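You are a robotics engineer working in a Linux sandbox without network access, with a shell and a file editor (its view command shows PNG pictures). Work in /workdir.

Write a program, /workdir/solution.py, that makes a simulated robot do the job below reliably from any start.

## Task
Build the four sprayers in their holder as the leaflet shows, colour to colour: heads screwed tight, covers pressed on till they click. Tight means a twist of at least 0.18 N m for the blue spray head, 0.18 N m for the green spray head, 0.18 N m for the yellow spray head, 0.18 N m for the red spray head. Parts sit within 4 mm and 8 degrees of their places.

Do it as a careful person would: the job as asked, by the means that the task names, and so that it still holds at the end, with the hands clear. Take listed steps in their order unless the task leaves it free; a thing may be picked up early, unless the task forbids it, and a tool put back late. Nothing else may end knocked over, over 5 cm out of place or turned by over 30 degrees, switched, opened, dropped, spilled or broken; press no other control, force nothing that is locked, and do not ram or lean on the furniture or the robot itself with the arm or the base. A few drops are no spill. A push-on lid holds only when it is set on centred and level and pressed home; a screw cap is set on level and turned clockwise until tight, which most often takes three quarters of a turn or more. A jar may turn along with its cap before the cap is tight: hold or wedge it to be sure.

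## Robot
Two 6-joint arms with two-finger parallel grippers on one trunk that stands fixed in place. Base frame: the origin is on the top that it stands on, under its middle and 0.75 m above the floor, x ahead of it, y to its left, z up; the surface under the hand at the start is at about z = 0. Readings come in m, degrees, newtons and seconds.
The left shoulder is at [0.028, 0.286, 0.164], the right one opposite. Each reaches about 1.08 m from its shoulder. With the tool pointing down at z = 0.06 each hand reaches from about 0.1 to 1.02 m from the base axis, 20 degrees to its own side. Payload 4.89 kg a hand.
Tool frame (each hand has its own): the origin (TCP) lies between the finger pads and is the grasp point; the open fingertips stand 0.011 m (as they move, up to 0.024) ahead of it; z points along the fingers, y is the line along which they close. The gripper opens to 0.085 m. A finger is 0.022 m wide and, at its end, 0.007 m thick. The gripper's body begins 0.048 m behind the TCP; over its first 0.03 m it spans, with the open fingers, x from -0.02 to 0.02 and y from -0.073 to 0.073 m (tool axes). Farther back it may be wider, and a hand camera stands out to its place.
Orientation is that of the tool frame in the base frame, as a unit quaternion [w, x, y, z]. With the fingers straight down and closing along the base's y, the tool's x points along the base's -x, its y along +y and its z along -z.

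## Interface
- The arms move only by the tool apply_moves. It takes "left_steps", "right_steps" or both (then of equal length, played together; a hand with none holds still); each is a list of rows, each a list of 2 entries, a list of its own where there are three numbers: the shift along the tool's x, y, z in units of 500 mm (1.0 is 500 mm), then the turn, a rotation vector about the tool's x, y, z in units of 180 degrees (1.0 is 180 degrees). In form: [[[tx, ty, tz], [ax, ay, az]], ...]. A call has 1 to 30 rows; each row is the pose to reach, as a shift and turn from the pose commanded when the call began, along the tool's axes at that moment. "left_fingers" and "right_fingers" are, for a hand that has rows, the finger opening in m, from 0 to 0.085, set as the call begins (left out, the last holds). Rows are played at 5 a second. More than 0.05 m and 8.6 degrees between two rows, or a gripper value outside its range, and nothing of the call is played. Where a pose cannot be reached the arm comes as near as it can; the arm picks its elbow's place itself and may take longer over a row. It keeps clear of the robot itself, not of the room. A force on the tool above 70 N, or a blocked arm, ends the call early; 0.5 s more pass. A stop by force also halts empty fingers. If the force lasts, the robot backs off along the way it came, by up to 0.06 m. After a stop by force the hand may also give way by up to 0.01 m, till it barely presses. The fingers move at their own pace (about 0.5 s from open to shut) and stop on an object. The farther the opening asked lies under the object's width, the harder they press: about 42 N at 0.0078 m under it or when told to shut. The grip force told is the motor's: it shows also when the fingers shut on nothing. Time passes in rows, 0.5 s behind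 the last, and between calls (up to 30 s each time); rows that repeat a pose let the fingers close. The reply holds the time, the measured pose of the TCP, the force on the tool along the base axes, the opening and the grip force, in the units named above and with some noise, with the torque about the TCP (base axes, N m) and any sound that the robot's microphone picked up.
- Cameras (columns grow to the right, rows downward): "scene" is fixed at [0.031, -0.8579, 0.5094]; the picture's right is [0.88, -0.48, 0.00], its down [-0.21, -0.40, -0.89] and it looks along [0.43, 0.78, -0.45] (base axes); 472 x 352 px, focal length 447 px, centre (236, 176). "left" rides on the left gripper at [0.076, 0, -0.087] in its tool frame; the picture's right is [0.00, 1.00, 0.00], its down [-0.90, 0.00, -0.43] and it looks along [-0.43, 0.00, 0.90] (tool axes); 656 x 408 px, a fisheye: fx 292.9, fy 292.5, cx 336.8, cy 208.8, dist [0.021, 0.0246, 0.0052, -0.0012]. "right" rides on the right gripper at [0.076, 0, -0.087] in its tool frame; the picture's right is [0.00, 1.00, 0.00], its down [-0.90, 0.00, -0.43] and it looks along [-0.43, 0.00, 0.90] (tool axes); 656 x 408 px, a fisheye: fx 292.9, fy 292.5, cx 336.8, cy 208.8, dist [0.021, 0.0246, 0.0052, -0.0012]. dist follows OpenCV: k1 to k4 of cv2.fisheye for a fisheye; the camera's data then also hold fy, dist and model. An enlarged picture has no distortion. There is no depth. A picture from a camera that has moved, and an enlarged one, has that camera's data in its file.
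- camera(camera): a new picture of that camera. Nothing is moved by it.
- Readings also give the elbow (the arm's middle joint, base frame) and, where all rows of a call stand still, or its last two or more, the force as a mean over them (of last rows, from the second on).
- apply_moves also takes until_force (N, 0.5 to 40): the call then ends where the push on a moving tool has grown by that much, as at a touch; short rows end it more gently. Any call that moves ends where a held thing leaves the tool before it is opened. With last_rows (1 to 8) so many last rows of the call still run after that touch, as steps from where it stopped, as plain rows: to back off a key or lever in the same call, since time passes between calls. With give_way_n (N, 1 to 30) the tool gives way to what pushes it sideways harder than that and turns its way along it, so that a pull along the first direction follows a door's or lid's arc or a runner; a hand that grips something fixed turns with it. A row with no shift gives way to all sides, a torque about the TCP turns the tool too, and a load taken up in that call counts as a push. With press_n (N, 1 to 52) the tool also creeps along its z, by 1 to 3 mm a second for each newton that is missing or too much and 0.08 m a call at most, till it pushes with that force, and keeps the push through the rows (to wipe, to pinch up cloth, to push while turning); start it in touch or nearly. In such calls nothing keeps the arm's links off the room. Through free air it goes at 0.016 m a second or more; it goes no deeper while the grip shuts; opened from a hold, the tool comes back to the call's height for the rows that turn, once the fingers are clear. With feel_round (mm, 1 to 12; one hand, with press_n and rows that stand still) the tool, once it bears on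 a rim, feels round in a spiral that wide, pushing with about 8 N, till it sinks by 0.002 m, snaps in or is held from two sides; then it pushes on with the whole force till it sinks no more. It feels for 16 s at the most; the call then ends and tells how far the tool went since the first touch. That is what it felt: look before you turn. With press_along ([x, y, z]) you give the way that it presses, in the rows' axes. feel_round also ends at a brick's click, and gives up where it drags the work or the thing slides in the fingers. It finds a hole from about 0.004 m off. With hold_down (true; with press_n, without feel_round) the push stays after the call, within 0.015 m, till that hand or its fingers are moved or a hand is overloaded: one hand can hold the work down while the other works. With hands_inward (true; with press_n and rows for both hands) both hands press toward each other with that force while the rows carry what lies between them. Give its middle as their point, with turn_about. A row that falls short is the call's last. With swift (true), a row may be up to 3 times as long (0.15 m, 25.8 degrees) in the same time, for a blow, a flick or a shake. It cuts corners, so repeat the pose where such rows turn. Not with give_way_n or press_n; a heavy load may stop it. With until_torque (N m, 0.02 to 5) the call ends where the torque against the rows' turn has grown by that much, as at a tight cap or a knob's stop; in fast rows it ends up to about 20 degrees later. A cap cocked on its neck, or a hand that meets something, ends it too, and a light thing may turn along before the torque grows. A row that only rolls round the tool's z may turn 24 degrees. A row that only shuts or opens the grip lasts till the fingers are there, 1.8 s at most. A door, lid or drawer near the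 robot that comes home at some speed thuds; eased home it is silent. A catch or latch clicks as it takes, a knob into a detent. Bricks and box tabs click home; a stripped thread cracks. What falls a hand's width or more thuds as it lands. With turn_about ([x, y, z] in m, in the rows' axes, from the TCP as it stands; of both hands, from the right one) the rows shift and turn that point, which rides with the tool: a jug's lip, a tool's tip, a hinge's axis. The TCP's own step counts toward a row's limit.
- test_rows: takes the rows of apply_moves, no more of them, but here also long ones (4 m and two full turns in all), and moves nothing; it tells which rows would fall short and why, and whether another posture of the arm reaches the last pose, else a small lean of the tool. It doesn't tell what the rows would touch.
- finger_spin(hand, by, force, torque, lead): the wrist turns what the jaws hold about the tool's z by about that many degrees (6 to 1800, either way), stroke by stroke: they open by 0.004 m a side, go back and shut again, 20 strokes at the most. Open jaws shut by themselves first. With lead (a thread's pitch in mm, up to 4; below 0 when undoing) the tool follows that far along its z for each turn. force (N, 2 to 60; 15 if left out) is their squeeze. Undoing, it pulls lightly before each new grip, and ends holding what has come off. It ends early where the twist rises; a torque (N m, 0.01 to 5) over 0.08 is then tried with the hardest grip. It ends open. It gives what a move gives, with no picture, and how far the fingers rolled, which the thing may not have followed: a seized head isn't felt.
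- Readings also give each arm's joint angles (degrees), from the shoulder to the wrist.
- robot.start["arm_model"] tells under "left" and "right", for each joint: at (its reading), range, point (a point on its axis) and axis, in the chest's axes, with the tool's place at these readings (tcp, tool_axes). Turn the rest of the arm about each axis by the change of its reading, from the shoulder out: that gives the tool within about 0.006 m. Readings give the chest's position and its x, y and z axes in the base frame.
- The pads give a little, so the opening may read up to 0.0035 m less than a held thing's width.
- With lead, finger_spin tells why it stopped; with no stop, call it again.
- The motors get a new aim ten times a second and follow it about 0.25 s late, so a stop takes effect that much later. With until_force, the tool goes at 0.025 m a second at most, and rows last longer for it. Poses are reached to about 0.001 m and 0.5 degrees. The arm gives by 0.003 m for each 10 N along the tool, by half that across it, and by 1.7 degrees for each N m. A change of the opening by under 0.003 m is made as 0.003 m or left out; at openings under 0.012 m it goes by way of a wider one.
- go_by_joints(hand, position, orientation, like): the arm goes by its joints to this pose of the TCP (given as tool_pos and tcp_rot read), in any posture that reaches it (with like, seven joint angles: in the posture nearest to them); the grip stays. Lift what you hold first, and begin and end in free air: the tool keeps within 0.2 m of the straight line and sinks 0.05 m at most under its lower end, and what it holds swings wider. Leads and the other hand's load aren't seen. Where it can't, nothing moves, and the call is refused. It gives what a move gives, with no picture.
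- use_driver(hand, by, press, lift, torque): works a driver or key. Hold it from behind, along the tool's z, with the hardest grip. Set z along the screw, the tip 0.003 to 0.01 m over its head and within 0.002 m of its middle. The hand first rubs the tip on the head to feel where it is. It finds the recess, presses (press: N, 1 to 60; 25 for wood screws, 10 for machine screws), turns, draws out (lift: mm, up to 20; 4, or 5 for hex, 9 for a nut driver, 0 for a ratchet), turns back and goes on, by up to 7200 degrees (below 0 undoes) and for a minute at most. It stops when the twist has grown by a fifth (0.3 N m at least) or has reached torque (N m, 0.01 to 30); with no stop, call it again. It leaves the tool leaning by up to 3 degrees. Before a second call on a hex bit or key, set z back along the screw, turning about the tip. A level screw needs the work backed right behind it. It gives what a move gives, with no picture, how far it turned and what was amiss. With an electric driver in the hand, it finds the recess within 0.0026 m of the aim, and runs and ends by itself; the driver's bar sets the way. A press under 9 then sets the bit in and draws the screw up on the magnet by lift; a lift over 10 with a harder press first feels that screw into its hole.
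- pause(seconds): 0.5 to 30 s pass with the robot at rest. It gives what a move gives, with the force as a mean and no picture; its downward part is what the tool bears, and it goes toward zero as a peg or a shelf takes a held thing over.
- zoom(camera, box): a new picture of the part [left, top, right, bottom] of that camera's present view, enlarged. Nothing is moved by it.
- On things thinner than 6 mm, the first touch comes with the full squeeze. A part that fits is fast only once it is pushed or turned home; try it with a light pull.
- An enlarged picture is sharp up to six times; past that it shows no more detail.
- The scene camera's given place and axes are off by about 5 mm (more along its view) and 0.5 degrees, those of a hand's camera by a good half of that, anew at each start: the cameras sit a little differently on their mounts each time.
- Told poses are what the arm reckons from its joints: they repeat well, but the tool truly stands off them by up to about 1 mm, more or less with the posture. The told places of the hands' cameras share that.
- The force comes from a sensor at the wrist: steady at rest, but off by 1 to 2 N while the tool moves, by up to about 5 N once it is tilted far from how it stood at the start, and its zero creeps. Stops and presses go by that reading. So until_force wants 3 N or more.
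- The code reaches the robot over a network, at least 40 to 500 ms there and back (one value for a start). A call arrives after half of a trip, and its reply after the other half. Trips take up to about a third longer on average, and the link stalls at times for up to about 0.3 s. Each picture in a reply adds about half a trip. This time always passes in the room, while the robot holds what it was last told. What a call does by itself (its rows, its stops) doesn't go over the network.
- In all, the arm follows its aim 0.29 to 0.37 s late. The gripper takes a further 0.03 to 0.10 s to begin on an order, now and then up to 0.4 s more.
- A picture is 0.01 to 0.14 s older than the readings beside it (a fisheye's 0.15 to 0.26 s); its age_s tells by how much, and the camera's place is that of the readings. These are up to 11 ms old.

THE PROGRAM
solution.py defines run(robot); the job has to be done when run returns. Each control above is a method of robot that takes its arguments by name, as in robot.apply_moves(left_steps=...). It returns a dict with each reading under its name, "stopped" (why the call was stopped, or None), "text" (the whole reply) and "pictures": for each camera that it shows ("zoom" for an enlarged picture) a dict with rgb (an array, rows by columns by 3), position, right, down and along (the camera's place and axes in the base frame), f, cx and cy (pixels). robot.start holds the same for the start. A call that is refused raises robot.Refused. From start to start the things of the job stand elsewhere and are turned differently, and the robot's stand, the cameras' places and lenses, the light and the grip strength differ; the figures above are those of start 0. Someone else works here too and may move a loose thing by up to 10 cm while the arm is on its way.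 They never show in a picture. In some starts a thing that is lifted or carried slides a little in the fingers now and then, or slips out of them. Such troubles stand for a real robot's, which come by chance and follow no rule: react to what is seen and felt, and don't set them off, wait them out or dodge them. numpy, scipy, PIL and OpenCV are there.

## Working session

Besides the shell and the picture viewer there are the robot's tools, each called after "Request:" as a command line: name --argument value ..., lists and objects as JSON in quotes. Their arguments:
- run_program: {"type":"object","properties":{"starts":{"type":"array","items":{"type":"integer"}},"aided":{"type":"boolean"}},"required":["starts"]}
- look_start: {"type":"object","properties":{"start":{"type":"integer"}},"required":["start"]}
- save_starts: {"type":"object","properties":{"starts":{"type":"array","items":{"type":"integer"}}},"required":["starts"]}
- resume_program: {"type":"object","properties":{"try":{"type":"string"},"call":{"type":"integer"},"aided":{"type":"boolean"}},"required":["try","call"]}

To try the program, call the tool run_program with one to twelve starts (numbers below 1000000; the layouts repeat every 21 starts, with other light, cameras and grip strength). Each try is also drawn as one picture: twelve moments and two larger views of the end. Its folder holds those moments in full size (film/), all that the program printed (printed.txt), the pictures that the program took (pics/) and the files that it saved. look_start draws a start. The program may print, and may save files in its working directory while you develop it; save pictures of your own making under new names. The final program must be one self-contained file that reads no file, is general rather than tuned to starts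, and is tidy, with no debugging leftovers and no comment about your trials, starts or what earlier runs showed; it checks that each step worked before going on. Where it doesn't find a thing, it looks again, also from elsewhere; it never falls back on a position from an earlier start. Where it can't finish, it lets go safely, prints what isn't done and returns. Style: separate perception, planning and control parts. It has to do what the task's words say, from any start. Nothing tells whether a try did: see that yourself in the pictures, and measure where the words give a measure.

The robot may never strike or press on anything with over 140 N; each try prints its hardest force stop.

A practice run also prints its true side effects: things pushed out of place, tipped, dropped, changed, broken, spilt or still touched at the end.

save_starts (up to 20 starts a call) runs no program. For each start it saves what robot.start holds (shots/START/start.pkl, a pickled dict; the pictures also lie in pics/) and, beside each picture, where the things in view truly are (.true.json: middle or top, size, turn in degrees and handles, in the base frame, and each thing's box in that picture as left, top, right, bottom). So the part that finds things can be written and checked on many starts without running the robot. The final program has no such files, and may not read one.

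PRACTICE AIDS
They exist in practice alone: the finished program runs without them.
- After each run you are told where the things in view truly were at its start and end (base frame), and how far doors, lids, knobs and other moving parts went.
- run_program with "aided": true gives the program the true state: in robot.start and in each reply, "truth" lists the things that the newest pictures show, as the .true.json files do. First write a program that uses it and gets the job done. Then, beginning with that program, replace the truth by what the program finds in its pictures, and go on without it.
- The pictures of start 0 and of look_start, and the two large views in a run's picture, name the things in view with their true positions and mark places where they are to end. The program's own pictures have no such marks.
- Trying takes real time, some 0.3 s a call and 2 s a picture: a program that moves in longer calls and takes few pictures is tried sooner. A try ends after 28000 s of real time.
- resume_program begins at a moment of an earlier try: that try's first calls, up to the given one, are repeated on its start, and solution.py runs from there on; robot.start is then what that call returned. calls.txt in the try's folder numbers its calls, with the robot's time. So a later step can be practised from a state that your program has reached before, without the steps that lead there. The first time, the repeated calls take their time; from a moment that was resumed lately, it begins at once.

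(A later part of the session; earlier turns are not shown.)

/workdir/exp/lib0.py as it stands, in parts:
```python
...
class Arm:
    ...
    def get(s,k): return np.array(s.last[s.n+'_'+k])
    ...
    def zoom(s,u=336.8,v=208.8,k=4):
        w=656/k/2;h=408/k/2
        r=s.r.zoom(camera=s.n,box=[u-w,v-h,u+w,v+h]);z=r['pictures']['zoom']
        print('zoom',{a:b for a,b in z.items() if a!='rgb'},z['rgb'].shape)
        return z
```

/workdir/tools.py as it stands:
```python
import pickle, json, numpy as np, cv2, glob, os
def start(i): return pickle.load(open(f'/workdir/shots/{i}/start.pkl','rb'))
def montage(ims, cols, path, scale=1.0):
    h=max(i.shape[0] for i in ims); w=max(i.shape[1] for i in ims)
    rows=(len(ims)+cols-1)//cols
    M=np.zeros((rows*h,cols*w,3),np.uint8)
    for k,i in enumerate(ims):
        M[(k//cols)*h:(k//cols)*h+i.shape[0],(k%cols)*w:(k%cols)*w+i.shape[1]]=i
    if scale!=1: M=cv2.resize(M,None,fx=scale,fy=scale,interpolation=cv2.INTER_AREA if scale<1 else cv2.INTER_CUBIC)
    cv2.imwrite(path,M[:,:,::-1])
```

Request:
run_program --starts '[9]'

```text
start 9: the program ran to its end; ended at 54 s after 38 calls; force stops 0; side effects: pressed on wallx- with the arm or base; picture: runs/004_start9/film.png
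truly, at the start (base frame, m): blue label bottle middle [0.267, -0.061, 0.073], turned 42.0 degrees; blue neck ring middle [0.258, -0.156, 0.006], turned 124.0 degrees; dip tube middle [0.267, -0.38, 0.083], turned -90.0 degrees; green label bottle middle [0.422, 0.07, 0.073], turned -21.0 degrees; green neck ring middle [0.467, -0.206, 0.006], turned -163.0 degrees; dip tube middle [0.336, -0.38, 0.083], turned -90.0 degrees; yellow label bottle middle [0.431, -0.538, 0.073], turned -96.0 degrees; yellow neck ring middle [0.221, -0.256, 0.006], turned -150.0 degrees; dip tube middle [0.403, -0.38, 0.083], turned -90.0 degrees; red label bottle middle [0.431, -0.05, 0.073], turned -103.0 degrees; red neck ring middle [0.47, -0.445, 0.006], turned 94.0 degrees; dip tube middle [0.472, -0.38, 0.083], turned -90.0 degrees; blue spray head middle [0.394, 0.178, 0.029], turned 86.0 degrees; blue pump cover middle [0.095, 0.177, 0.008], turned 130.0 degrees; green spray head middle [0.295, 0.234, 0.037], turned -56.0 degrees; green pump cover middle [0.38, 0.336, 0.008], turned 110.0 degrees
truly, at the end (base frame, m): blue label bottle middle [0.267, -0.061, 0.073], turned 42.0 degrees; blue neck ring middle [0.258, -0.156, 0.006], turned 124.0 degrees; dip tube middle [0.269, -0.379, 0.083], turned -89.0 degrees; green label bottle middle [0.422, 0.07, 0.073], turned -21.0 degrees; green neck ring middle [0.467, -0.206, 0.006], turned -163.0 degrees; dip tube middle [0.336, -0.38, 0.083], turned -90.0 degrees; yellow label bottle middle [0.431, -0.538, 0.073], turned -96.0 degrees; yellow neck ring middle [0.221, -0.256, 0.006], turned -150.0 degrees; dip tube middle [0.403, -0.38, 0.083], turned -90.0 degrees; red label bottle middle [0.431, -0.05, 0.073], turned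 -103.0 degrees; red neck ring middle [0.47, -0.445, 0.006], turned 94.0 degrees; dip tube middle [0.472, -0.38, 0.083], turned -90.0 degrees; blue spray head middle [0.394, 0.178, 0.029], turned 86.0 degrees; blue pump cover middle [0.095, 0.177, 0.008], turned 130.0 degrees; green spray head middle [0.295, 0.234, 0.037], turned -56.0 degrees; green pump cover middle [0.38, 0.336, 0.008], turned 110.0 degrees
  0.0005, -0.9999]), 'f': 1731.5, 'cx': 327.8, 'cy': 327.8, 'age_s': 0.187} (656, 656, 3)
 right t 43.7 p [ 0.2504 -0.2557  0.1454] err [-0.6896  0.3     0.3373] rerr [-0.09 -0.18  0.14] F [0.3 0.1 0.1] T [-0.03  0.03  0.01] w 0.0852 0.0 q [  5.9 -19.6   0.  133.3  89.   87.7   5.3] None ["right joints allow a turn about the tool's z of: [170.0, -180.0]", 'hardest press of base, trunk or arm so far: 584 N', 'stops so far: 4'] []
zoom {'position': array([ 0.218 , -0.2569,  0.2567]), 'right': array([-0.0003,  1.    ,  0.0012]), 'down': array([0.9999, 0.0002, 0.0105]), 'along': array([ 0.0106,  0.0012, -0.9999]), 'f': 1731.5, 'cx': 327.8, 'cy': 327.8, 'age_s': 0.172} (656, 656, 3)
 right t 46.6 p [ 0.3183 -0.2063  0.1959] err [-0.3532 -0.3     0.1439] rerr [ 0.13 -0.04 -0.09] F [ 0.2 -0.3  0.6] T [0.05 0.06 0.02] w 0.0852 0.1 q [ 21.5 -31.4   0.  141.6 129.1  97.1  20.4] None ["right joints allow a turn about the tool's z of: [150.0, -190.0]", 'hardest press of base, trunk or arm so far: 584 N', 'stops so far: 4'] []
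zoom {'position': array([ 0.2167, -0.2073,  0.2512]), 'right': array([0.0004, 1.    , 0.0021]), 'down': array([ 0.7002, -0.0017,  0.7139]), 'along': array([ 0.7139,  0.0012, -0.7002]), 'f': 1731.5, 'cx': 327.8, 'cy': 327.8, 'age_s': 0.189} (656, 656, 3)
 right t 49.6 p [ 0.3592 -0.1503  0.2691] err [-0.0808 -0.3     0.0251] rerr [ 0.02 -0.04  0.11] F [ 0.1  0.5 -0.3] T [-0.09  0.05  0.05] w 0.0852 0.1 q [ 17.9  -1.9   0.  100.7  74.9  82.7  16.2] None ["right joints allow a turn about the tool's z of: [150.0, -190.0]", 'hardest press of base, trunk or arm so far: 584 N', 'stops so far: 4'] []
zoom {'position': array([ 0.3265, -0.151 ,  0.3803]), 'right': array([-0.0019,  1.    , -0.0008]), 'down': array([1.    , 0.0019, 0.0078]), 'along': array([ 0.0078, -0.0008, -1.    ]), 'f': 826.8, 'cx': 327.8, 'cy': 327.8, 'age_s': 0.185} (656, 656, 3)
 right t 52.9 p [ 0.1989 -0.1501  0.2318] err [ 0.144  -0.1    -0.1633] rerr [ 0.13 -0.17 -0.1 ] F [0.2 0.2 0.9] T [-0.02  0.06 -0.01] w 0.0852 0.0 q [ 45.7 -34.1   0.  134.3 111.  100.7  44.8] None ["right joints allow a turn about the tool's z of: [130.0, -220.0]", 'hardest press of base, trunk or arm so far: 584 N', 'stops so far: 4'] []
zoom {'position': array([ 0.103 , -0.1507,  0.2964]), 'right': array([-0.0002,  1.    ,  0.0013]), 'down': array([ 0.7609, -0.0007,  0.6489]), 'along': array([ 0.6489,  0.0011, -0.7609]), 'f': 826.8, 'cx': 327.8, 'cy': 327.8, 'age_s': 0.196} (656, 656, 3)
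54.63251280784607
```

```bash
cd /workdir; cat runs/004*/printed.txt | cut -c1-420; ls runs/004*/pics
```

```text
 right t 1.9 p [ 0.3496 -0.2995  0.3995] err [-0.4  0.5 -0.5] rerr [-0.11 -0.34 -0.11] F [ 0.9 -0.2  0.9] T [0.03 0.14 0.  ] w 0.0852 0.2 q [ -2.6 -27.5   0.  102.7  75.5  90.1  -2.5] None ["right joints allow a turn about the tool's z of: [170.0, -170.0]"] []
 left t 4.1 p [0.3502 0.2998 0.4   ] err [ 0.2 -0.2  0. ] rerr [-0.11 -0.34  0.  ] F [-0.3 -0.1 -0.1] T [ 0.02 -0.04 -0.01] w 0.0852 0.1 q [ -2.9 -27.5   0.  102.6  75.4  89.8  -3. ] None ["left joints allow a turn about the tool's z of: [170.0, -170.0]"] []
5.706160306930542
 left t 7.5 p [0.2412 0.2342 0.2213] err [-0.8  0.2  0.4] rerr [ 0.11 -0.11 -0.11] F [-0.7  0.   0. ] T [ 0.   -0.09  0.  ] w 0.0852 0.1 q [ 14.7 -39.2   0.  133.6  94.5  90.1  14.6] None ["left joints allow a turn about the tool's z of: [190.0, -160.0]"] []
zoom {'position': array([0.1649, 0.2342, 0.3079]), 'right': array([ 0.0019,  1.    , -0.0019]), 'down': array([ 0.9029, -0.0009,  0.4298]), 'along': array([ 0.4298, -0.0026, -0.9029]), 'f': 1433.9, 'cx': 327.8, 'cy': 327.8, 'age_s': 0.247} (656, 656, 3)
 left t 10.6 p [0.2365 0.2287 0.2173] err [0. 0. 0.] rerr [0. 0. 0.] F [-0.3  0.3 -0.1] T [-0.06 -0.05  0.  ] w 0.0852 0.1 q [ 18.6 -39.5   0.  134.8  97.3  92.2  22.3] stopped in row 3 (left hand): the arm was blocked (forearm on something outside); the commanded pose is now the measured one ["left joints allow a turn about the tool's z of: [190.0, -150.0]", 'the left forearm leant on something, up to 142 N', 'harde
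zoom {'position': array([0.1562, 0.2214, 0.3   ]), 'right': array([-0.0653,  0.9976,  0.0218]), 'down': array([0.8809, 0.0474, 0.471 ]), 'along': array([ 0.4688,  0.05  , -0.8818]), 'f': 1731.5, 'cx': 327.8, 'cy': 327.8, 'age_s': 0.239} (656, 656, 3)
 left t 13.2 p [0.3501 0.3001 0.3497] err [ 0.1  0.1 -0.3] rerr [-0.11 -0.   -0.12] F [ 0.  -0.9  0.3] T [0.11 0.01 0.01] w 0.0852 0.1 q [ -1.8 -30.    0.  112.   84.5  91.2   1.9] None ["left joints allow a turn about the tool's z of: [170.0, -170.0]", 'the left forearm leant on something, up to 51 N', 'hardest press of base, trunk or arm so far: 98 N', 'stops so far: 1'] []
 left t 15.4 p [0.2821 0.2449 0.258 ] err [0. 0. 0.] rerr [0. 0. 0.] F [-0.6 -0.6 -0.1] T [ 0.07 -0.09  0.03] w 0.0852 0.0 q [ 17.1 -44.    0.  135.9 109.3  97.6  20.2] stopped in row 5 (left hand): the arm was blocked (forearm on something outside); the commanded pose is now the measured one ["left joints allow a turn about the tool's z of: [190.0, -150.0]", 'the left forearm leant on something, up to 587 N', 'harde
zoom {'position': array([0.1822, 0.2363, 0.3155]), 'right': array([-0.0808,  0.9966,  0.015 ]), 'down': array([0.7124, 0.0472, 0.7002]), 'along': array([ 0.6971,  0.0672, -0.7138]), 'f': 1731.5, 'cx': 327.8, 'cy': 327.8, 'age_s': 0.225} (656, 656, 3)
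 left t 18.7 p [0.4238 0.1777 0.2683] err [ 0.5192 -0.3    -0.7749] rerr [-0.11  0.29  0.02] F [-0.9  0.1  0.5] T [-0.01 -0.15  0.  ] w 0.0852 0.1 q [12.6  4.1  0.  94.6 73.9 84.5 11.3] None ["left joints allow a turn about the tool's z of: [180.0, -160.0]", 'the left forearm leant on something, up to 57 N', 'hardest press of base, trunk or arm so far: 584 N', 'stops so far: 2'] []
zoom {'position': array([0.391 , 0.1778, 0.3798]), 'right': array([ 0.0005,  1.    , -0.0041]), 'down': array([ 1.    , -0.0004,  0.0028]), 'along': array([ 0.0028, -0.0041, -1.    ]), 'f': 1731.5, 'cx': 327.8, 'cy': 327.8, 'age_s': 0.256} (656, 656, 3)
 left t 21.4 p [0.4098 0.3357 0.1461] err [-0.2896 -0.3    -0.9627] rerr [-0.34  0.29  0.07] F [-0.6 -0.2  0.7] T [ 0.03 -0.13 -0.01] w 0.0852 0.0 q [ -6.6   0.4   0.  117.2  92.3  92.5  -6.1] None ["left joints allow a turn about the tool's z of: [170.0, -180.0]", 'hardest press of base, trunk or arm so far: 584 N', 'stops so far: 2'] []
zoom {'position': array([0.3773, 0.3356, 0.2572]), 'right': array([ 0.0005,  1.    , -0.0043]), 'down': array([ 1.    , -0.0005,  0.0035]), 'along': array([ 0.0035, -0.0043, -1.    ]), 'f': 1731.5, 'cx': 327.8, 'cy': 327.8, 'age_s': 0.239} (656, 656, 3)
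 left t 24.1 p [0.3835 0.3791 0.1441] err [0. 0. 0.] rerr [0. 0. 0.] F [-0.9 -0.4 -0.1] T [ 0.06 -0.13  0.  ] w 0.0852 0.1 q [-18.5 -15.3   0.  131.6 106.   88.3 -43.2] stopped in row 6 (left hand): the arm was blocked; the commanded pose is now the measured one ["left joints allow a turn about the tool's z of: [130.0, -210.0]", 'the left forearm leant on something, up to 31 N', 'hardest press of base, trunk or arm s
zoom {'position': array([0.3284, 0.4183, 0.2377]), 'right': array([ 0.4036,  0.9033, -0.1457]), 'down': array([ 0.8825, -0.3424,  0.3222]), 'along': array([ 0.2411, -0.2586, -0.9354]), 'f': 1731.5, 'cx': 327.8, 'cy': 327.8, 'age_s': 0.242} (656, 656, 3)
 left t 27.0 p [0.3501 0.4002 0.3996] err [ 0.1  0.2 -0.4] rerr [-0.11 -0.23  0.23] F [-0.1 -0.6 -0.6] T [ 0.07 -0.01  0.  ] w 0.0852 0.0 q [-23.7 -31.    0.  104.2  73.5  89.8 -23.5] None ["left joints allow a turn about the tool's z of: [150.0, -190.0]", 'the left forearm leant on something, up to 29 N', 'hardest press of base, trunk or arm so far: 584 N', 'stops so far: 3'] []
 right t 30.7 p [ 0.4026 -0.5837  0.2276] err [-0.4     0.6008  0.0252] rerr [ 0.2 -0.   0. ] F [0.2 0.2 0. ] T [-0.02  0.04 -0.02] w 0.0852 0.0 q [ -59.7   -0.8    0.   108.3   71.4   70.9 -156. ] None ["right joints allow a turn about the tool's z of: [330.0, -20.0]", 'hardest press of base, trunk or arm so far: 584 N', 'stops so far: 3'] []
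zoom {'position': array([ 0.402 , -0.6982,  0.245 ]), 'right': array([-1.    ,  0.0021,  0.0001]), 'down': array([0.001 , 0.4138, 0.9104]), 'along': array([ 0.0019,  0.9104, -0.4138]), 'f': 826.8, 'cx': 327.8, 'cy': 327.8, 'age_s': 0.172} (656, 656, 3)
 right t 33.6 p [ 0.4022 -0.4922  0.231 ] err [-0.8     1.1172 -0.0409] rerr [ 0.02  0.03 -0.08] F [ 0.  -0.2 -0.6] T [ 0.08 -0.02 -0.04] w 0.0852 0.0 q [ -52.7   -9.6    0.   116.1   72.8   67.  -149.7] None ["right joints allow a turn about the tool's z of: [320.0, -20.0]", 'hardest press of base, trunk or arm so far: 584 N', 'stops so far: 3'] []
zoom {'position': array([ 0.4018, -0.6074,  0.2488]), 'right': array([-1.    ,  0.0019, -0.0003]), 'down': array([0.0005, 0.4137, 0.9104]), 'along': array([ 0.0019,  0.9104, -0.4137]), 'f': 1731.5, 'cx': 327.8, 'cy': 327.8, 'age_s': 0.19} (656, 656, 3)
 right t 36.4 p [ 0.3598 -0.5076  0.2338] err [0. 0. 0.] rerr [0. 0. 0.] F [-0.3 -0.5  0.4] T [ 0.04 -0.03 -0.03] w 0.0852 0.1 q [ -70.   -27.3    0.   128.2   74.3   60.9 -134.5] stopped in row 6 (right hand): the arm was blocked (upper arm on something outside); the commanded pose is now the measured one ["right joints allow a turn about the tool's z of: [310.0, -40.0]", 'the right upper arm leant on something, up 
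zoom {'position': array([ 0.2995, -0.6046,  0.2547]), 'right': array([-0.8461,  0.5329,  0.0135]), 'down': array([0.2439, 0.3645, 0.8986]), 'along': array([ 0.4739,  0.7636, -0.4384]), 'f': 1433.9, 'cx': 327.8, 'cy': 327.8, 'age_s': 0.181} (656, 656, 3)
 right t 40.3 p [ 0.4613 -0.5378  0.2785] err [ 0.2104  0.2    -0.5627] rerr [ 0.   -0.07  0.  ] F [ 0.2  0.9 -0.3] T [-0.15  0.05  0.06] w 0.0852 0.1 q [-28.2   2.4   0.   95.3  75.5 101.5 -25.9] None ["right joints allow a turn about the tool's z of: [200.0, -150.0]", 'the right upper arm leant on something, up to 48 N', 'hardest press of base, trunk or arm so far: 584 N', 'stops so far: 4'] []
zoom {'position': array([ 0.4284, -0.5384,  0.3899]), 'right': array([-0.0001,  1.    ,  0.0005]), 'down': array([0.9999, 0.0001, 0.0097]), 'along': array([ 0.0097,  0.0005, -0.9999]), 'f': 1731.5, 'cx': 327.8, 'cy': 327.8, 'age_s': 0.187} (656, 656, 3)
 right t 43.7 p [ 0.2504 -0.2557  0.1454] err [-0.6896  0.3     0.3373] rerr [-0.09 -0.18  0.14] F [0.3 0.1 0.1] T [-0.03  0.03  0.01] w 0.0852 0.0 q [  5.9 -19.6   0.  133.3  89.   87.7   5.3] None ["right joints allow a turn about the tool's z of: [170.0, -180.0]", 'hardest press of base, trunk or arm so far: 584 N', 'stops so far: 4'] []
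zoom {'position': array([ 0.218 , -0.2569,  0.2567]), 'right': array([-0.0003,  1.    ,  0.0012]), 'down': array([0.9999, 0.0002, 0.0105]), 'along': array([ 0.0106,  0.0012, -0.9999]), 'f': 1731.5, 'cx': 327.8, 'cy': 327.8, 'age_s': 0.172} (656, 656, 3)
 right t 46.6 p [ 0.3183 -0.2063  0.1959] err [-0.3532 -0.3     0.1439] rerr [ 0.13 -0.04 -0.09] F [ 0.2 -0.3  0.6] T [0.05 0.06 0.02] w 0.0852 0.1 q [ 21.5 -31.4   0.  141.6 129.1  97.1  20.4] None ["right joints allow a turn about the tool's z of: [150.0, -190.0]", 'hardest press of base, trunk or arm so far: 584 N', 'stops so far: 4'] []
zoom {'position': array([ 0.2167, -0.2073,  0.2512]), 'right': array([0.0004, 1.    , 0.0021]), 'down': array([ 0.7002, -0.0017,  0.7139]), 'along': array([ 0.7139,  0.0012, -0.7002]), 'f': 1731.5, 'cx': 327.8, 'cy': 327.8, 'age_s': 0.189} (656, 656, 3)
 right t 49.6 p [ 0.3592 -0.1503  0.2691] err [-0.0808 -0.3     0.0251] rerr [ 0.02 -0.04  0.11] F [ 0.1  0.5 -0.3] T [-0.09  0.05  0.05] w 0.0852 0.1 q [ 17.9  -1.9   0.  100.7  74.9  82.7  16.2] None ["right joints allow a turn about the tool's z of: [150.0, -190.0]", 'hardest press of base, trunk or arm so far: 584 N', 'stops so far: 4'] []
zoom {'position': array([ 0.3265, -0.151 ,  0.3803]), 'right': array([-0.0019,  1.    , -0.0008]), 'down': array([1.    , 0.0019, 0.0078]), 'along': array([ 0.0078, -0.0008, -1.    ]), 'f': 826.8, 'cx': 327.8, 'cy': 327.8, 'age_s': 0.185} (656, 656, 3)
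 right t 52.9 p [ 0.1989 -0.1501  0.2318] err [ 0.144  -0.1    -0.1633] rerr [ 0.13 -0.17 -0.1 ] F [0.2 0.2 0.9] T [-0.02  0.06 -0.01] w 0.0852 0.0 q [ 45.7 -34.1   0.  134.3 111.  100.7  44.8] None ["right joints allow a turn about the tool's z of: [130.0, -220.0]", 'hardest press of base, trunk or arm so far: 584 N', 'stops so far: 4'] []
zoom {'position': array([ 0.103 , -0.1507,  0.2964]), 'right': array([-0.0002,  1.    ,  0.0013]), 'down': array([ 0.7609, -0.0007,  0.6489]), 'along': array([ 0.6489,  0.0011, -0.7609]), 'f': 826.8, 'cx': 327.8, 'cy': 327.8, 'age_s': 0.196} (656, 656, 3)
54.63251280784607
000_left.json
000_left.png
000_right.json
000_right.png
000_scene.json
000_scene.png
003_left.json
003_left.png
004_right.json
004_right.png
007_left.json
007_left.png
008_zoom.json
008_zoom.png
011_zoom.json
011_zoom.png
014_zoom.json
014_zoom.png
017_zoom.json
017_zoom.png
020_zoom.json
020_zoom.png
022_zoom.json
022_zoom.png
026_right.json
026_right.png
027_zoom.json
027_zoom.png
030_zoom.json
030_zoom.png
032_zoom.json
032_zoom.png
035_zoom.json
035_zoom.png
037_zoom.json
037_zoom.png
040_zoom.json
040_zoom.png
042_right.json
042_right.png
043_zoom.json
043_zoom.png
046_right.json
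046_right.png
047_zoom.json
047_zoom.png
```

```bash
cd /workdir; cat runs/004*/printed.txt | grep -i "stopped in" | cut -c150-900; python3 -c "
from tools import *
fs=sorted(glob.glob('runs/004_start9/pics/*zoom.png'))
ims=[cv2.imread(f)[:,:,::-1] for f in fs]
montage(ims[:6],3,'tmp/a.png',1);montage(ims[6:12],3,'tmp/b.png',1)
fs=sorted(glob.glob('runs/004_start9/pics/*left.png')+glob.glob('runs/004_start9/pics/*right.png'))
montage([cv2.imread(f)[:,:,::-1] for f in fs[2:]]+ims[12:],3,'tmp/c.png',1)
"
```

```text
  97.3  92.2  22.3] stopped in row 3 (left hand): the arm was blocked (forearm on something outside); the commanded pose is now the measured one ["left joints allow a turn about the tool's z of: [190.0, -150.0]", 'the left forearm leant on something, up to 142 N', 'hardest press of base, trunk or arm so far: 98 N', 'stops so far: 1', 'stopped in row 3 (left hand): the arm was blocked (forearm on something outside); the commanded pose is now the measured one'] []
 109.3  97.6  20.2] stopped in row 5 (left hand): the arm was blocked (forearm on something outside); the commanded pose is now the measured one ["left joints allow a turn about the tool's z of: [190.0, -150.0]", 'the left forearm leant on something, up to 587 N', 'hardest press of base, trunk or arm so far: 584 N', 'stops so far: 2', 'stopped in row 5 (left hand): the arm was blocked (forearm on something outside); the commanded pose is now the measured one'] []
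 106.   88.3 -43.2] stopped in row 6 (left hand): the arm was blocked; the commanded pose is now the measured one ["left joints allow a turn about the tool's z of: [130.0, -210.0]", 'the left forearm leant on something, up to 31 N', 'hardest press of base, trunk or arm so far: 584 N', 'stops so far: 3', 'stopped in row 6 (left hand): the arm was blocked; the commanded pose is now the measured one'] []
   128.2   74.3   60.9 -134.5] stopped in row 6 (right hand): the arm was blocked (upper arm on something outside); the commanded pose is now the measured one ["right joints allow a turn about the tool's z of: [310.0, -40.0]", 'the right upper arm leant on something, up to 65 N', 'hardest press of base, trunk or arm so far: 584 N', 'stops so far: 4', 'stopped in row 6 (right hand): the arm was blocked (upper arm on something outside); the commanded pose is now the measured one'] []
```

View /workdir/tmp/a.png

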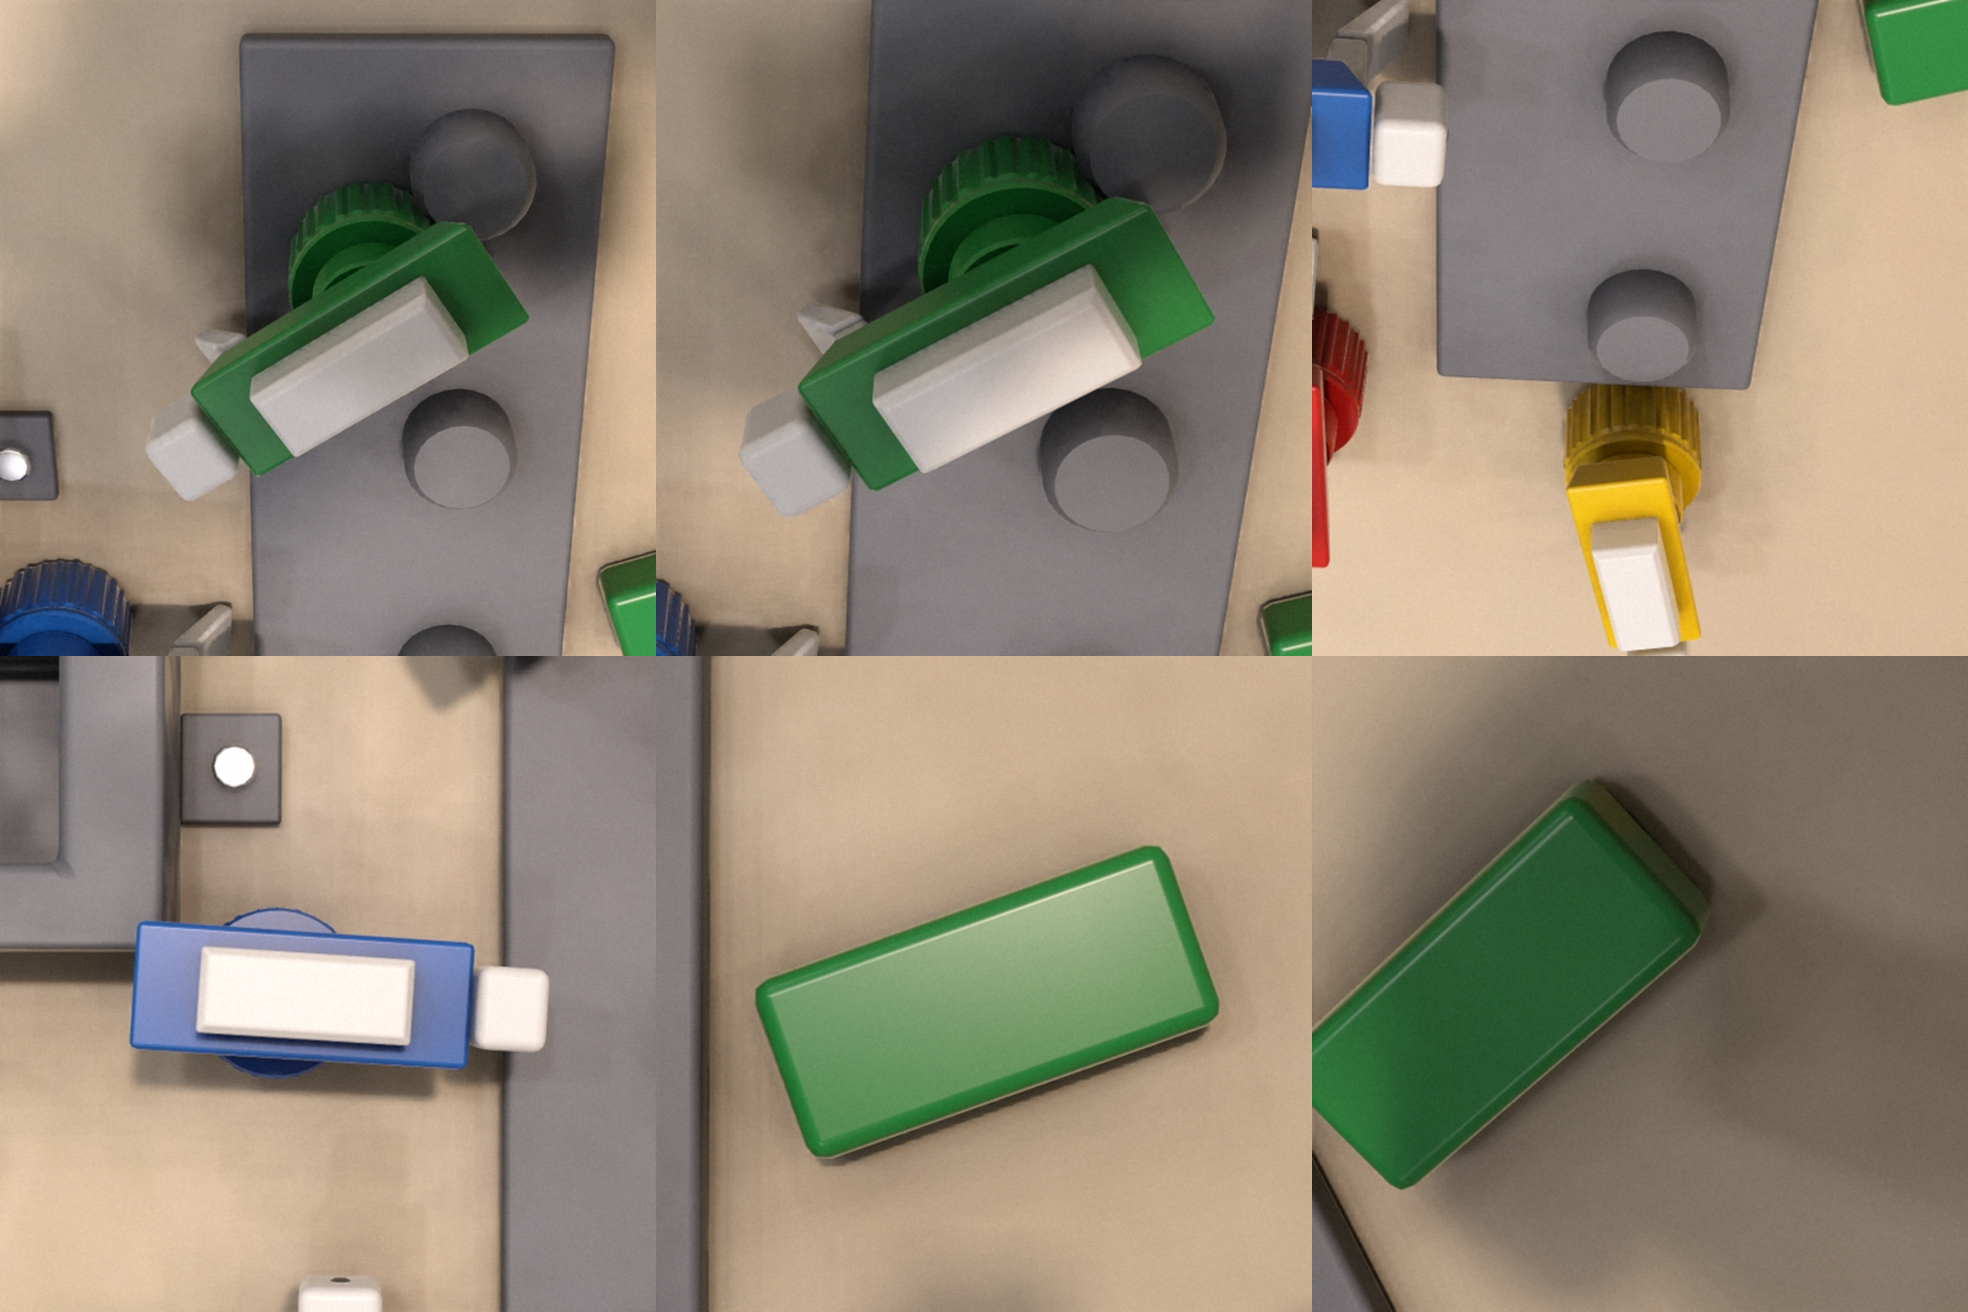

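View /workdir/tmp/b.png

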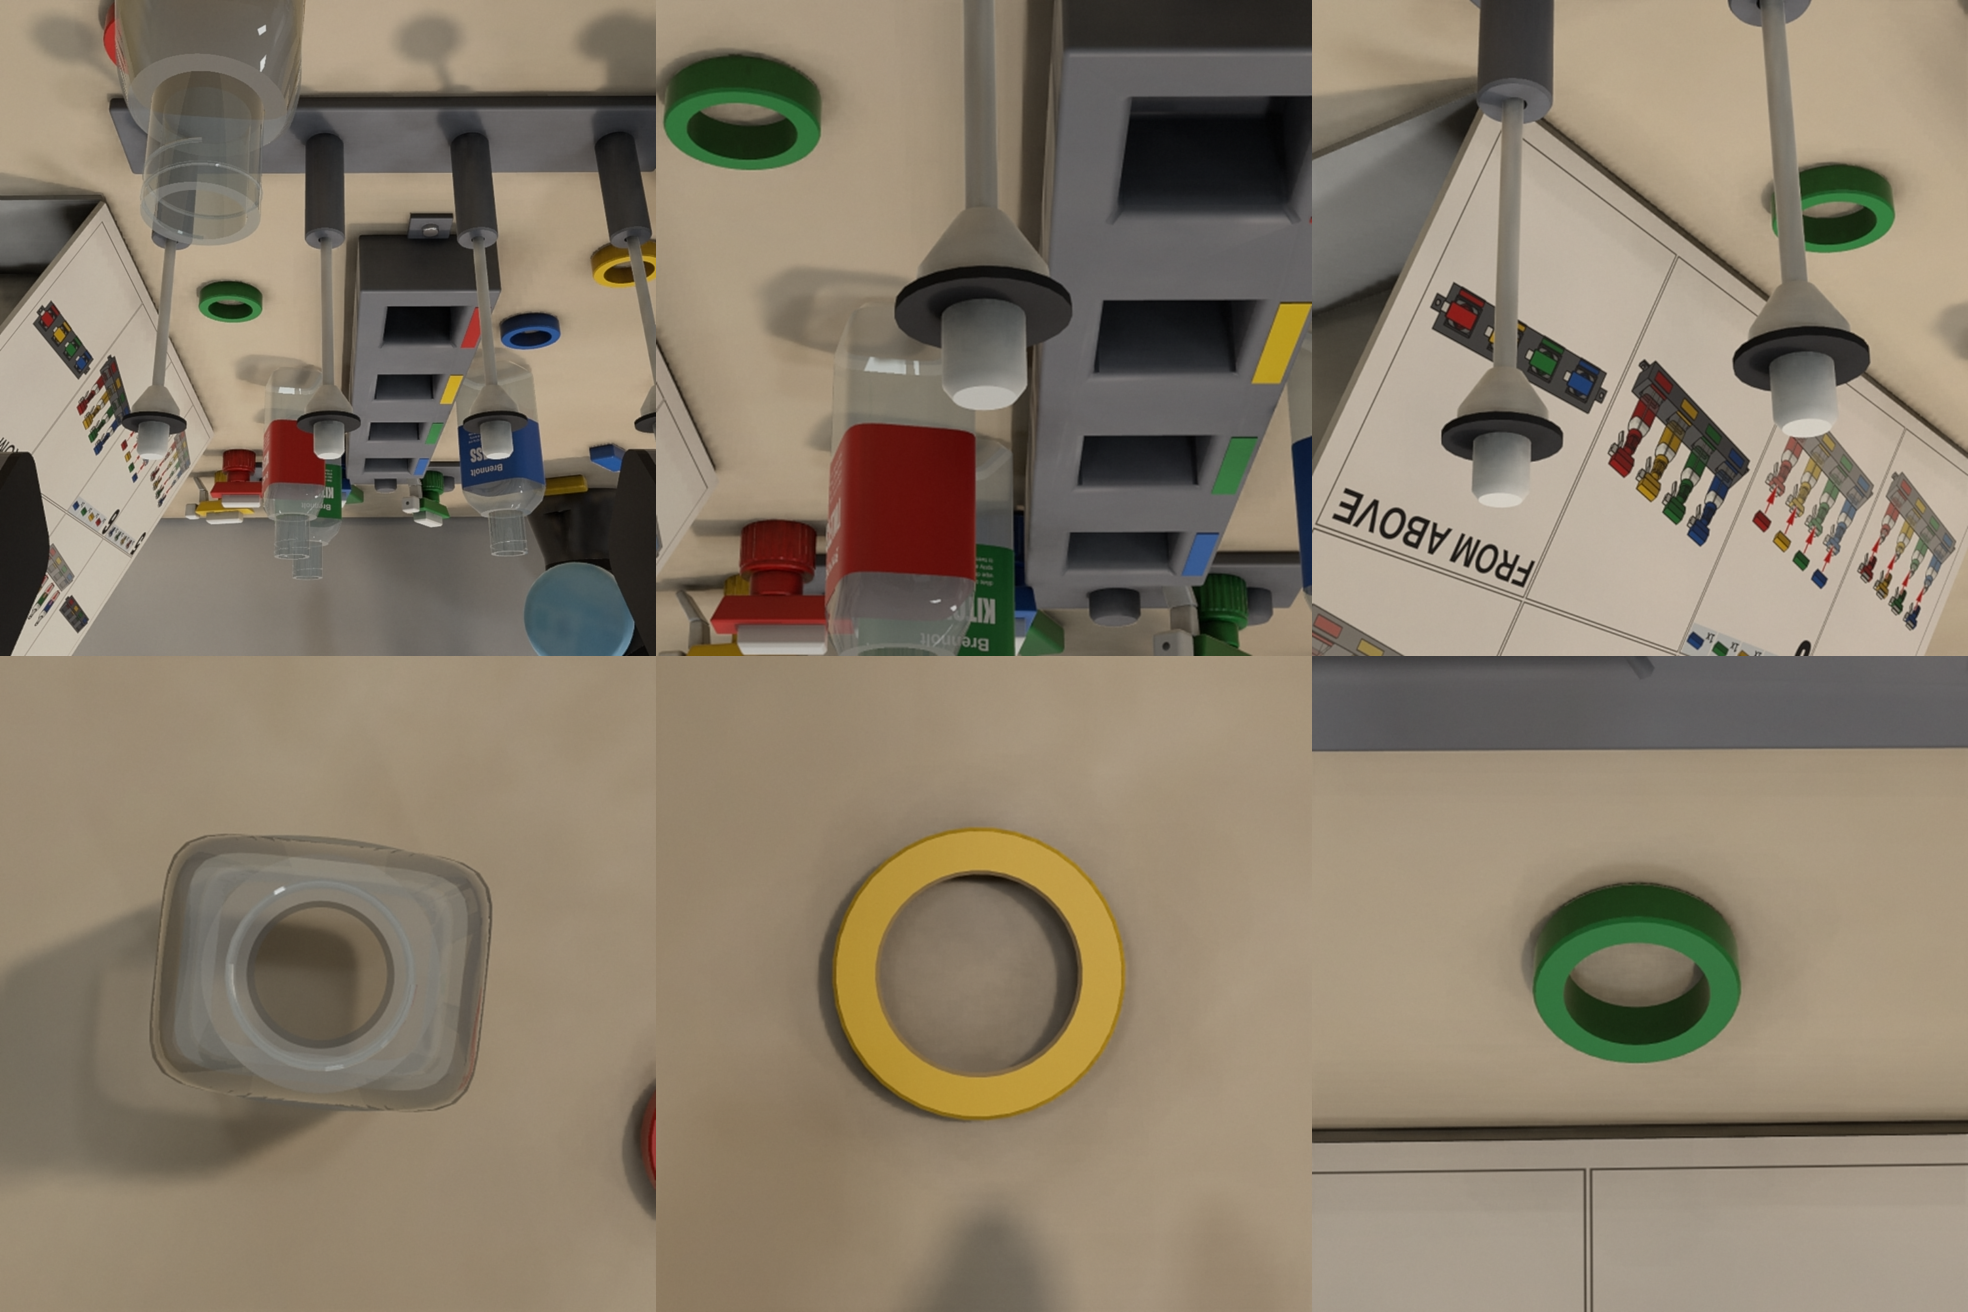

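View /workdir/tmp/c.png

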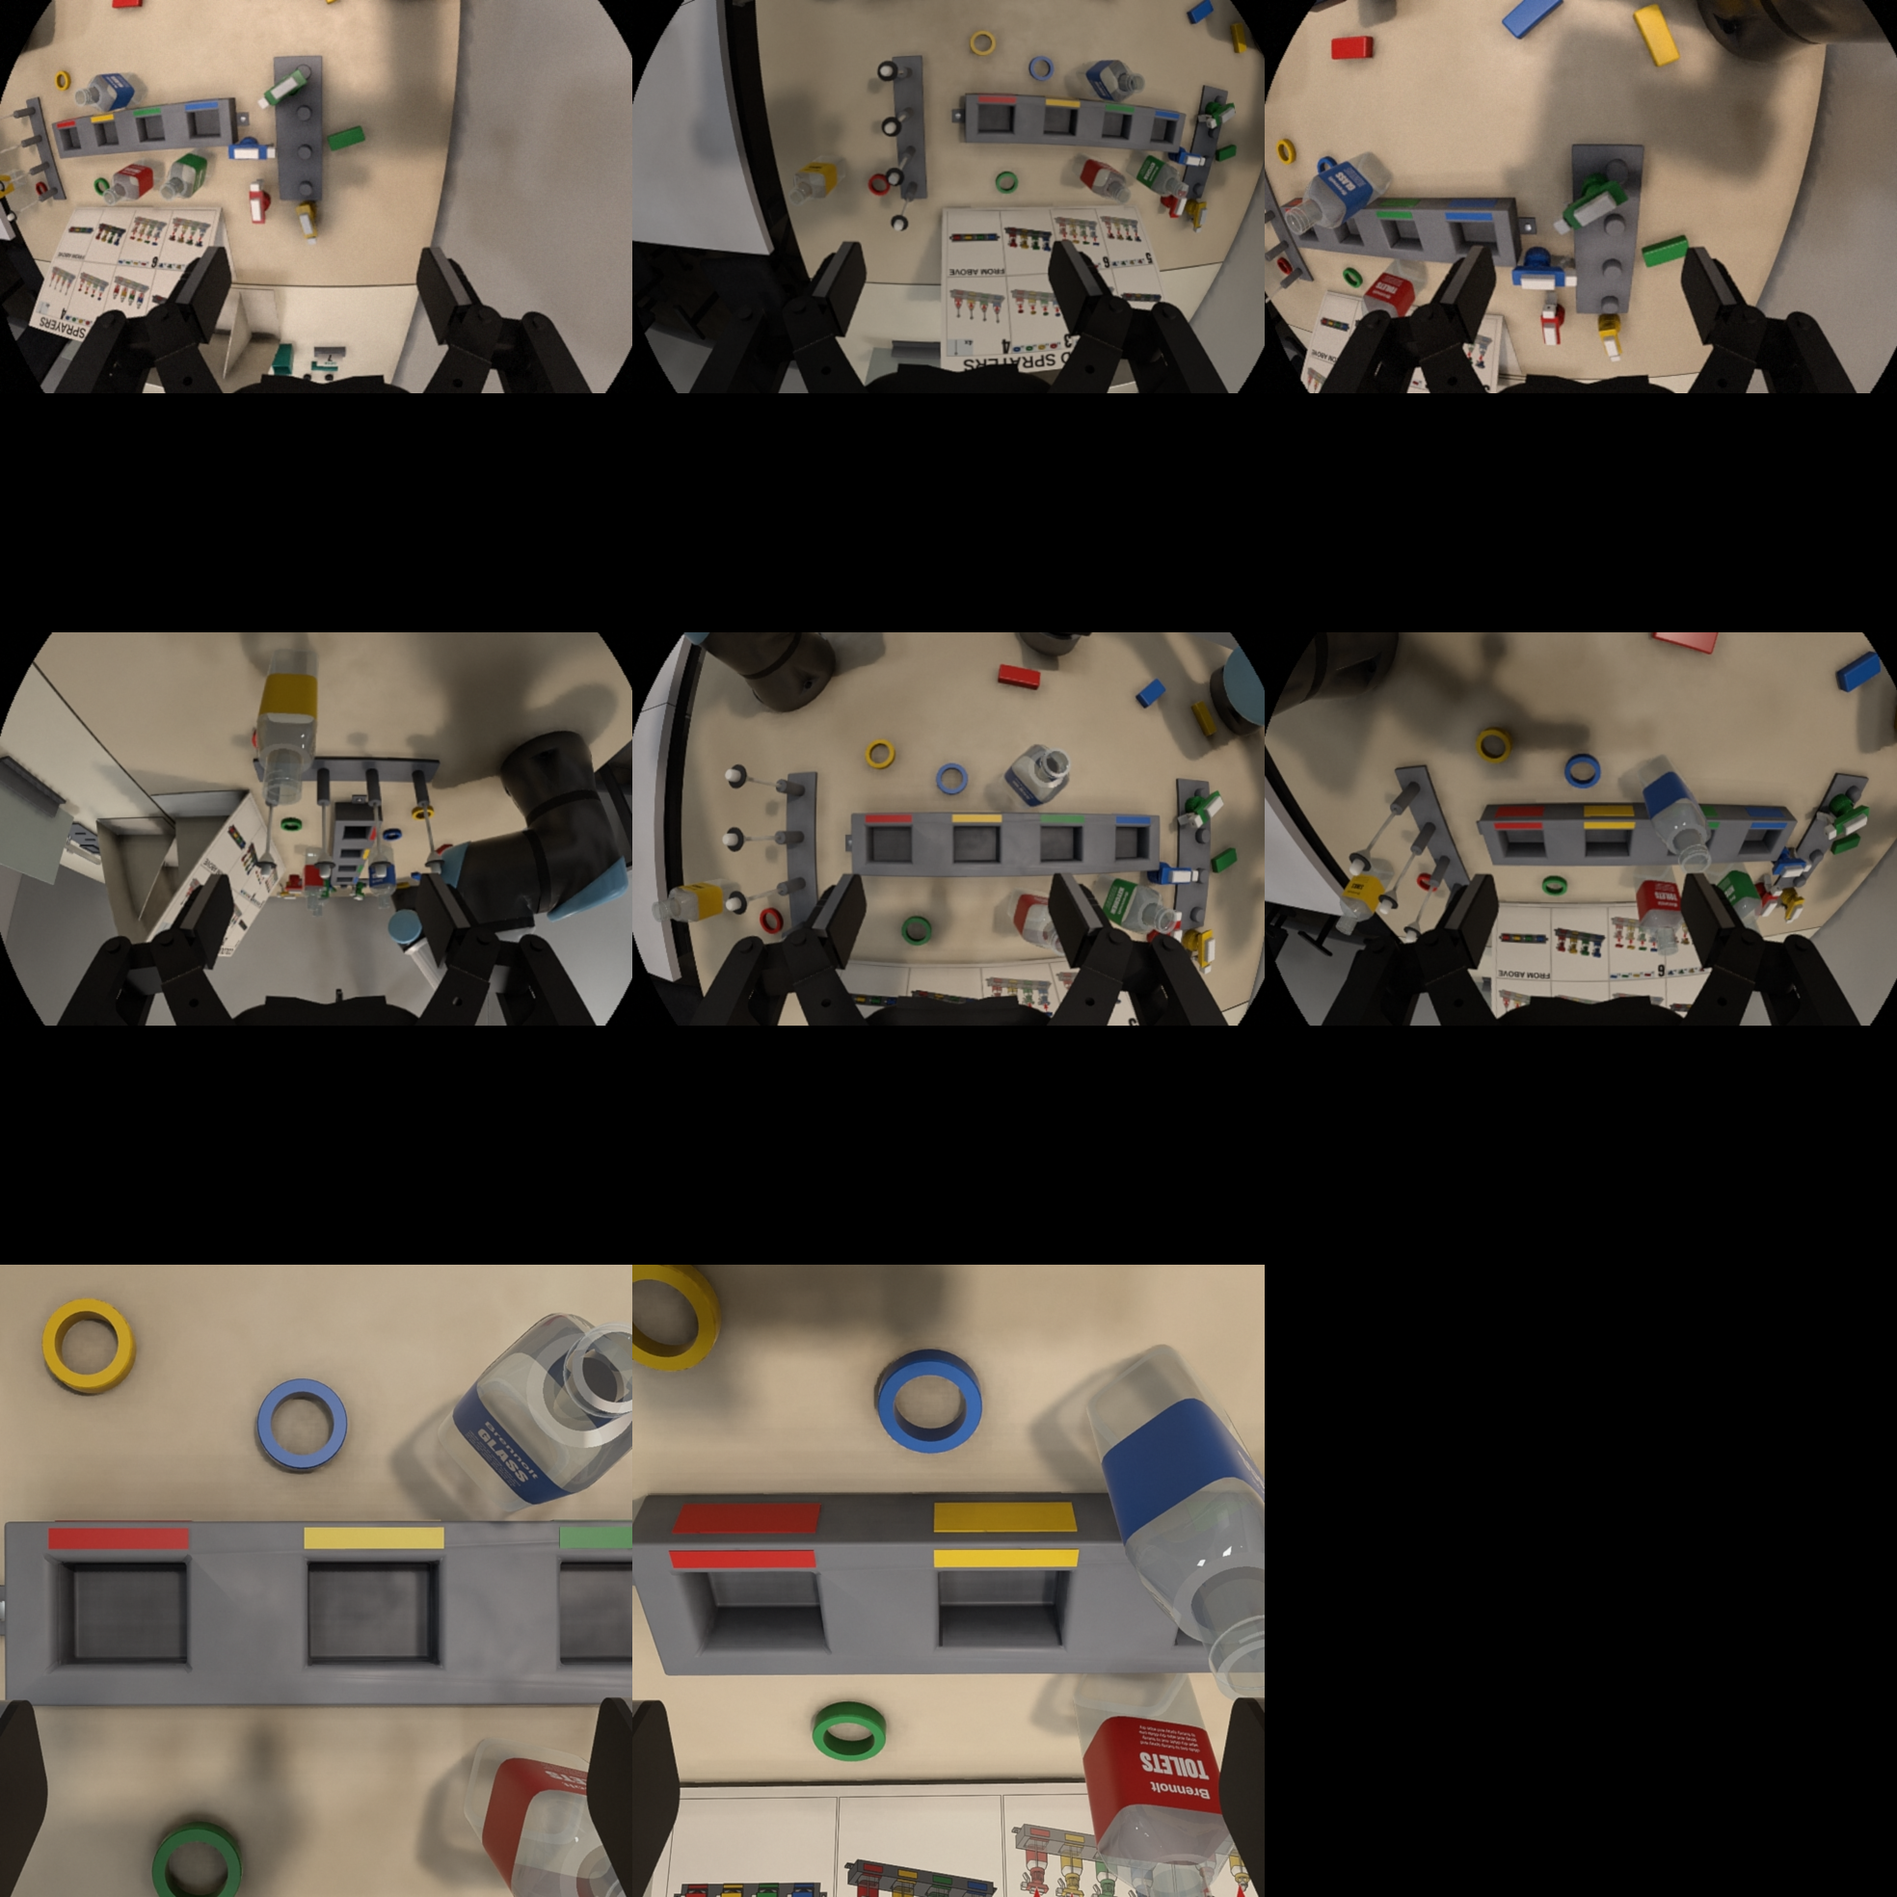

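```bash
cd /workdir; cat >> tools.py <<'E'
def project(p,X):
    X=np.asarray(X,float)-p['position']
    x=X@p['right'];y=X@p['down'];z=X@p['along']
    if p.get('model')=='fisheye':
        r=np.hypot(x,y);th=np.arctan2(r,z);k=p['dist'];t2=th*th
        s=th*(1+t2*(k[0]+t2*(k[1]+t2*(k[2]+t2*k[3]))))/np.maximum(r,1e-9)
        return np.stack([p['cx']+p['f']*x*s,p['cy']+p['fy']*y*s],-1)
    z=np.maximum(z,1e-6)
    return np.stack([p['cx']+p['f']*x/z,p['cy']+p['f']*y/z],-1)
def ortho(p,xr,yr,z=0,res=0.002):
    xs=np.arange(xr[1],xr[0],-res);ys=np.arange(yr[1],yr[0],-res)
    X=np.stack(np.broadcast_arrays(xs[:,None],ys[None,:],z),-1)
    uv=project(p,X).astype(np.float32)
    return cv2.remap(p['rgb'],uv[...,0],uv[...,1],cv2.INTER_CUBIC)
def loadpic(path):
    p=json.load(open(path.replace('.png','.json')))
    p={k:(np.array(v) if isinstance(v,list) else v) for k,v in p.items()}
    p['rgb']=cv2.imread(path)[:,:,::-1].copy();return p
E
python3 -c "
from tools import *
ims=[]
for i in range(20):
    s=start(i);p=s['pictures']['scene'];res=0.003
    im=ortho(p,(-0.25,0.85),(-0.8,0.9),0,res)
    for y in np.arange(-0.8,0.9,0.1): cv2.line(im,(int((0.9-y)/res),0),(int((0.9-y)/res),400),(255,0,255) if abs(y)<1e-6 or abs(abs(y)-0.5)<1e-6 else (90,90,90),1)
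    for x in np.arange(-0.2,0.85,0.1): cv2.line(im,(0,int((0.85-x)/res)),(600,int((0.85-x)/res)),(255,0,255) if abs(x)<1e-6 or abs(x-.5)<1e-6 else (90,90,90),1)
    cv2.putText(im,str(i),(5,25),0,1,(255,255,0),2);ims.append(im)
montage(ims[:12],3,'tmp/a.png');montage(ims[12:],3,'tmp/b.png')
"
```

```text
(no output)
```

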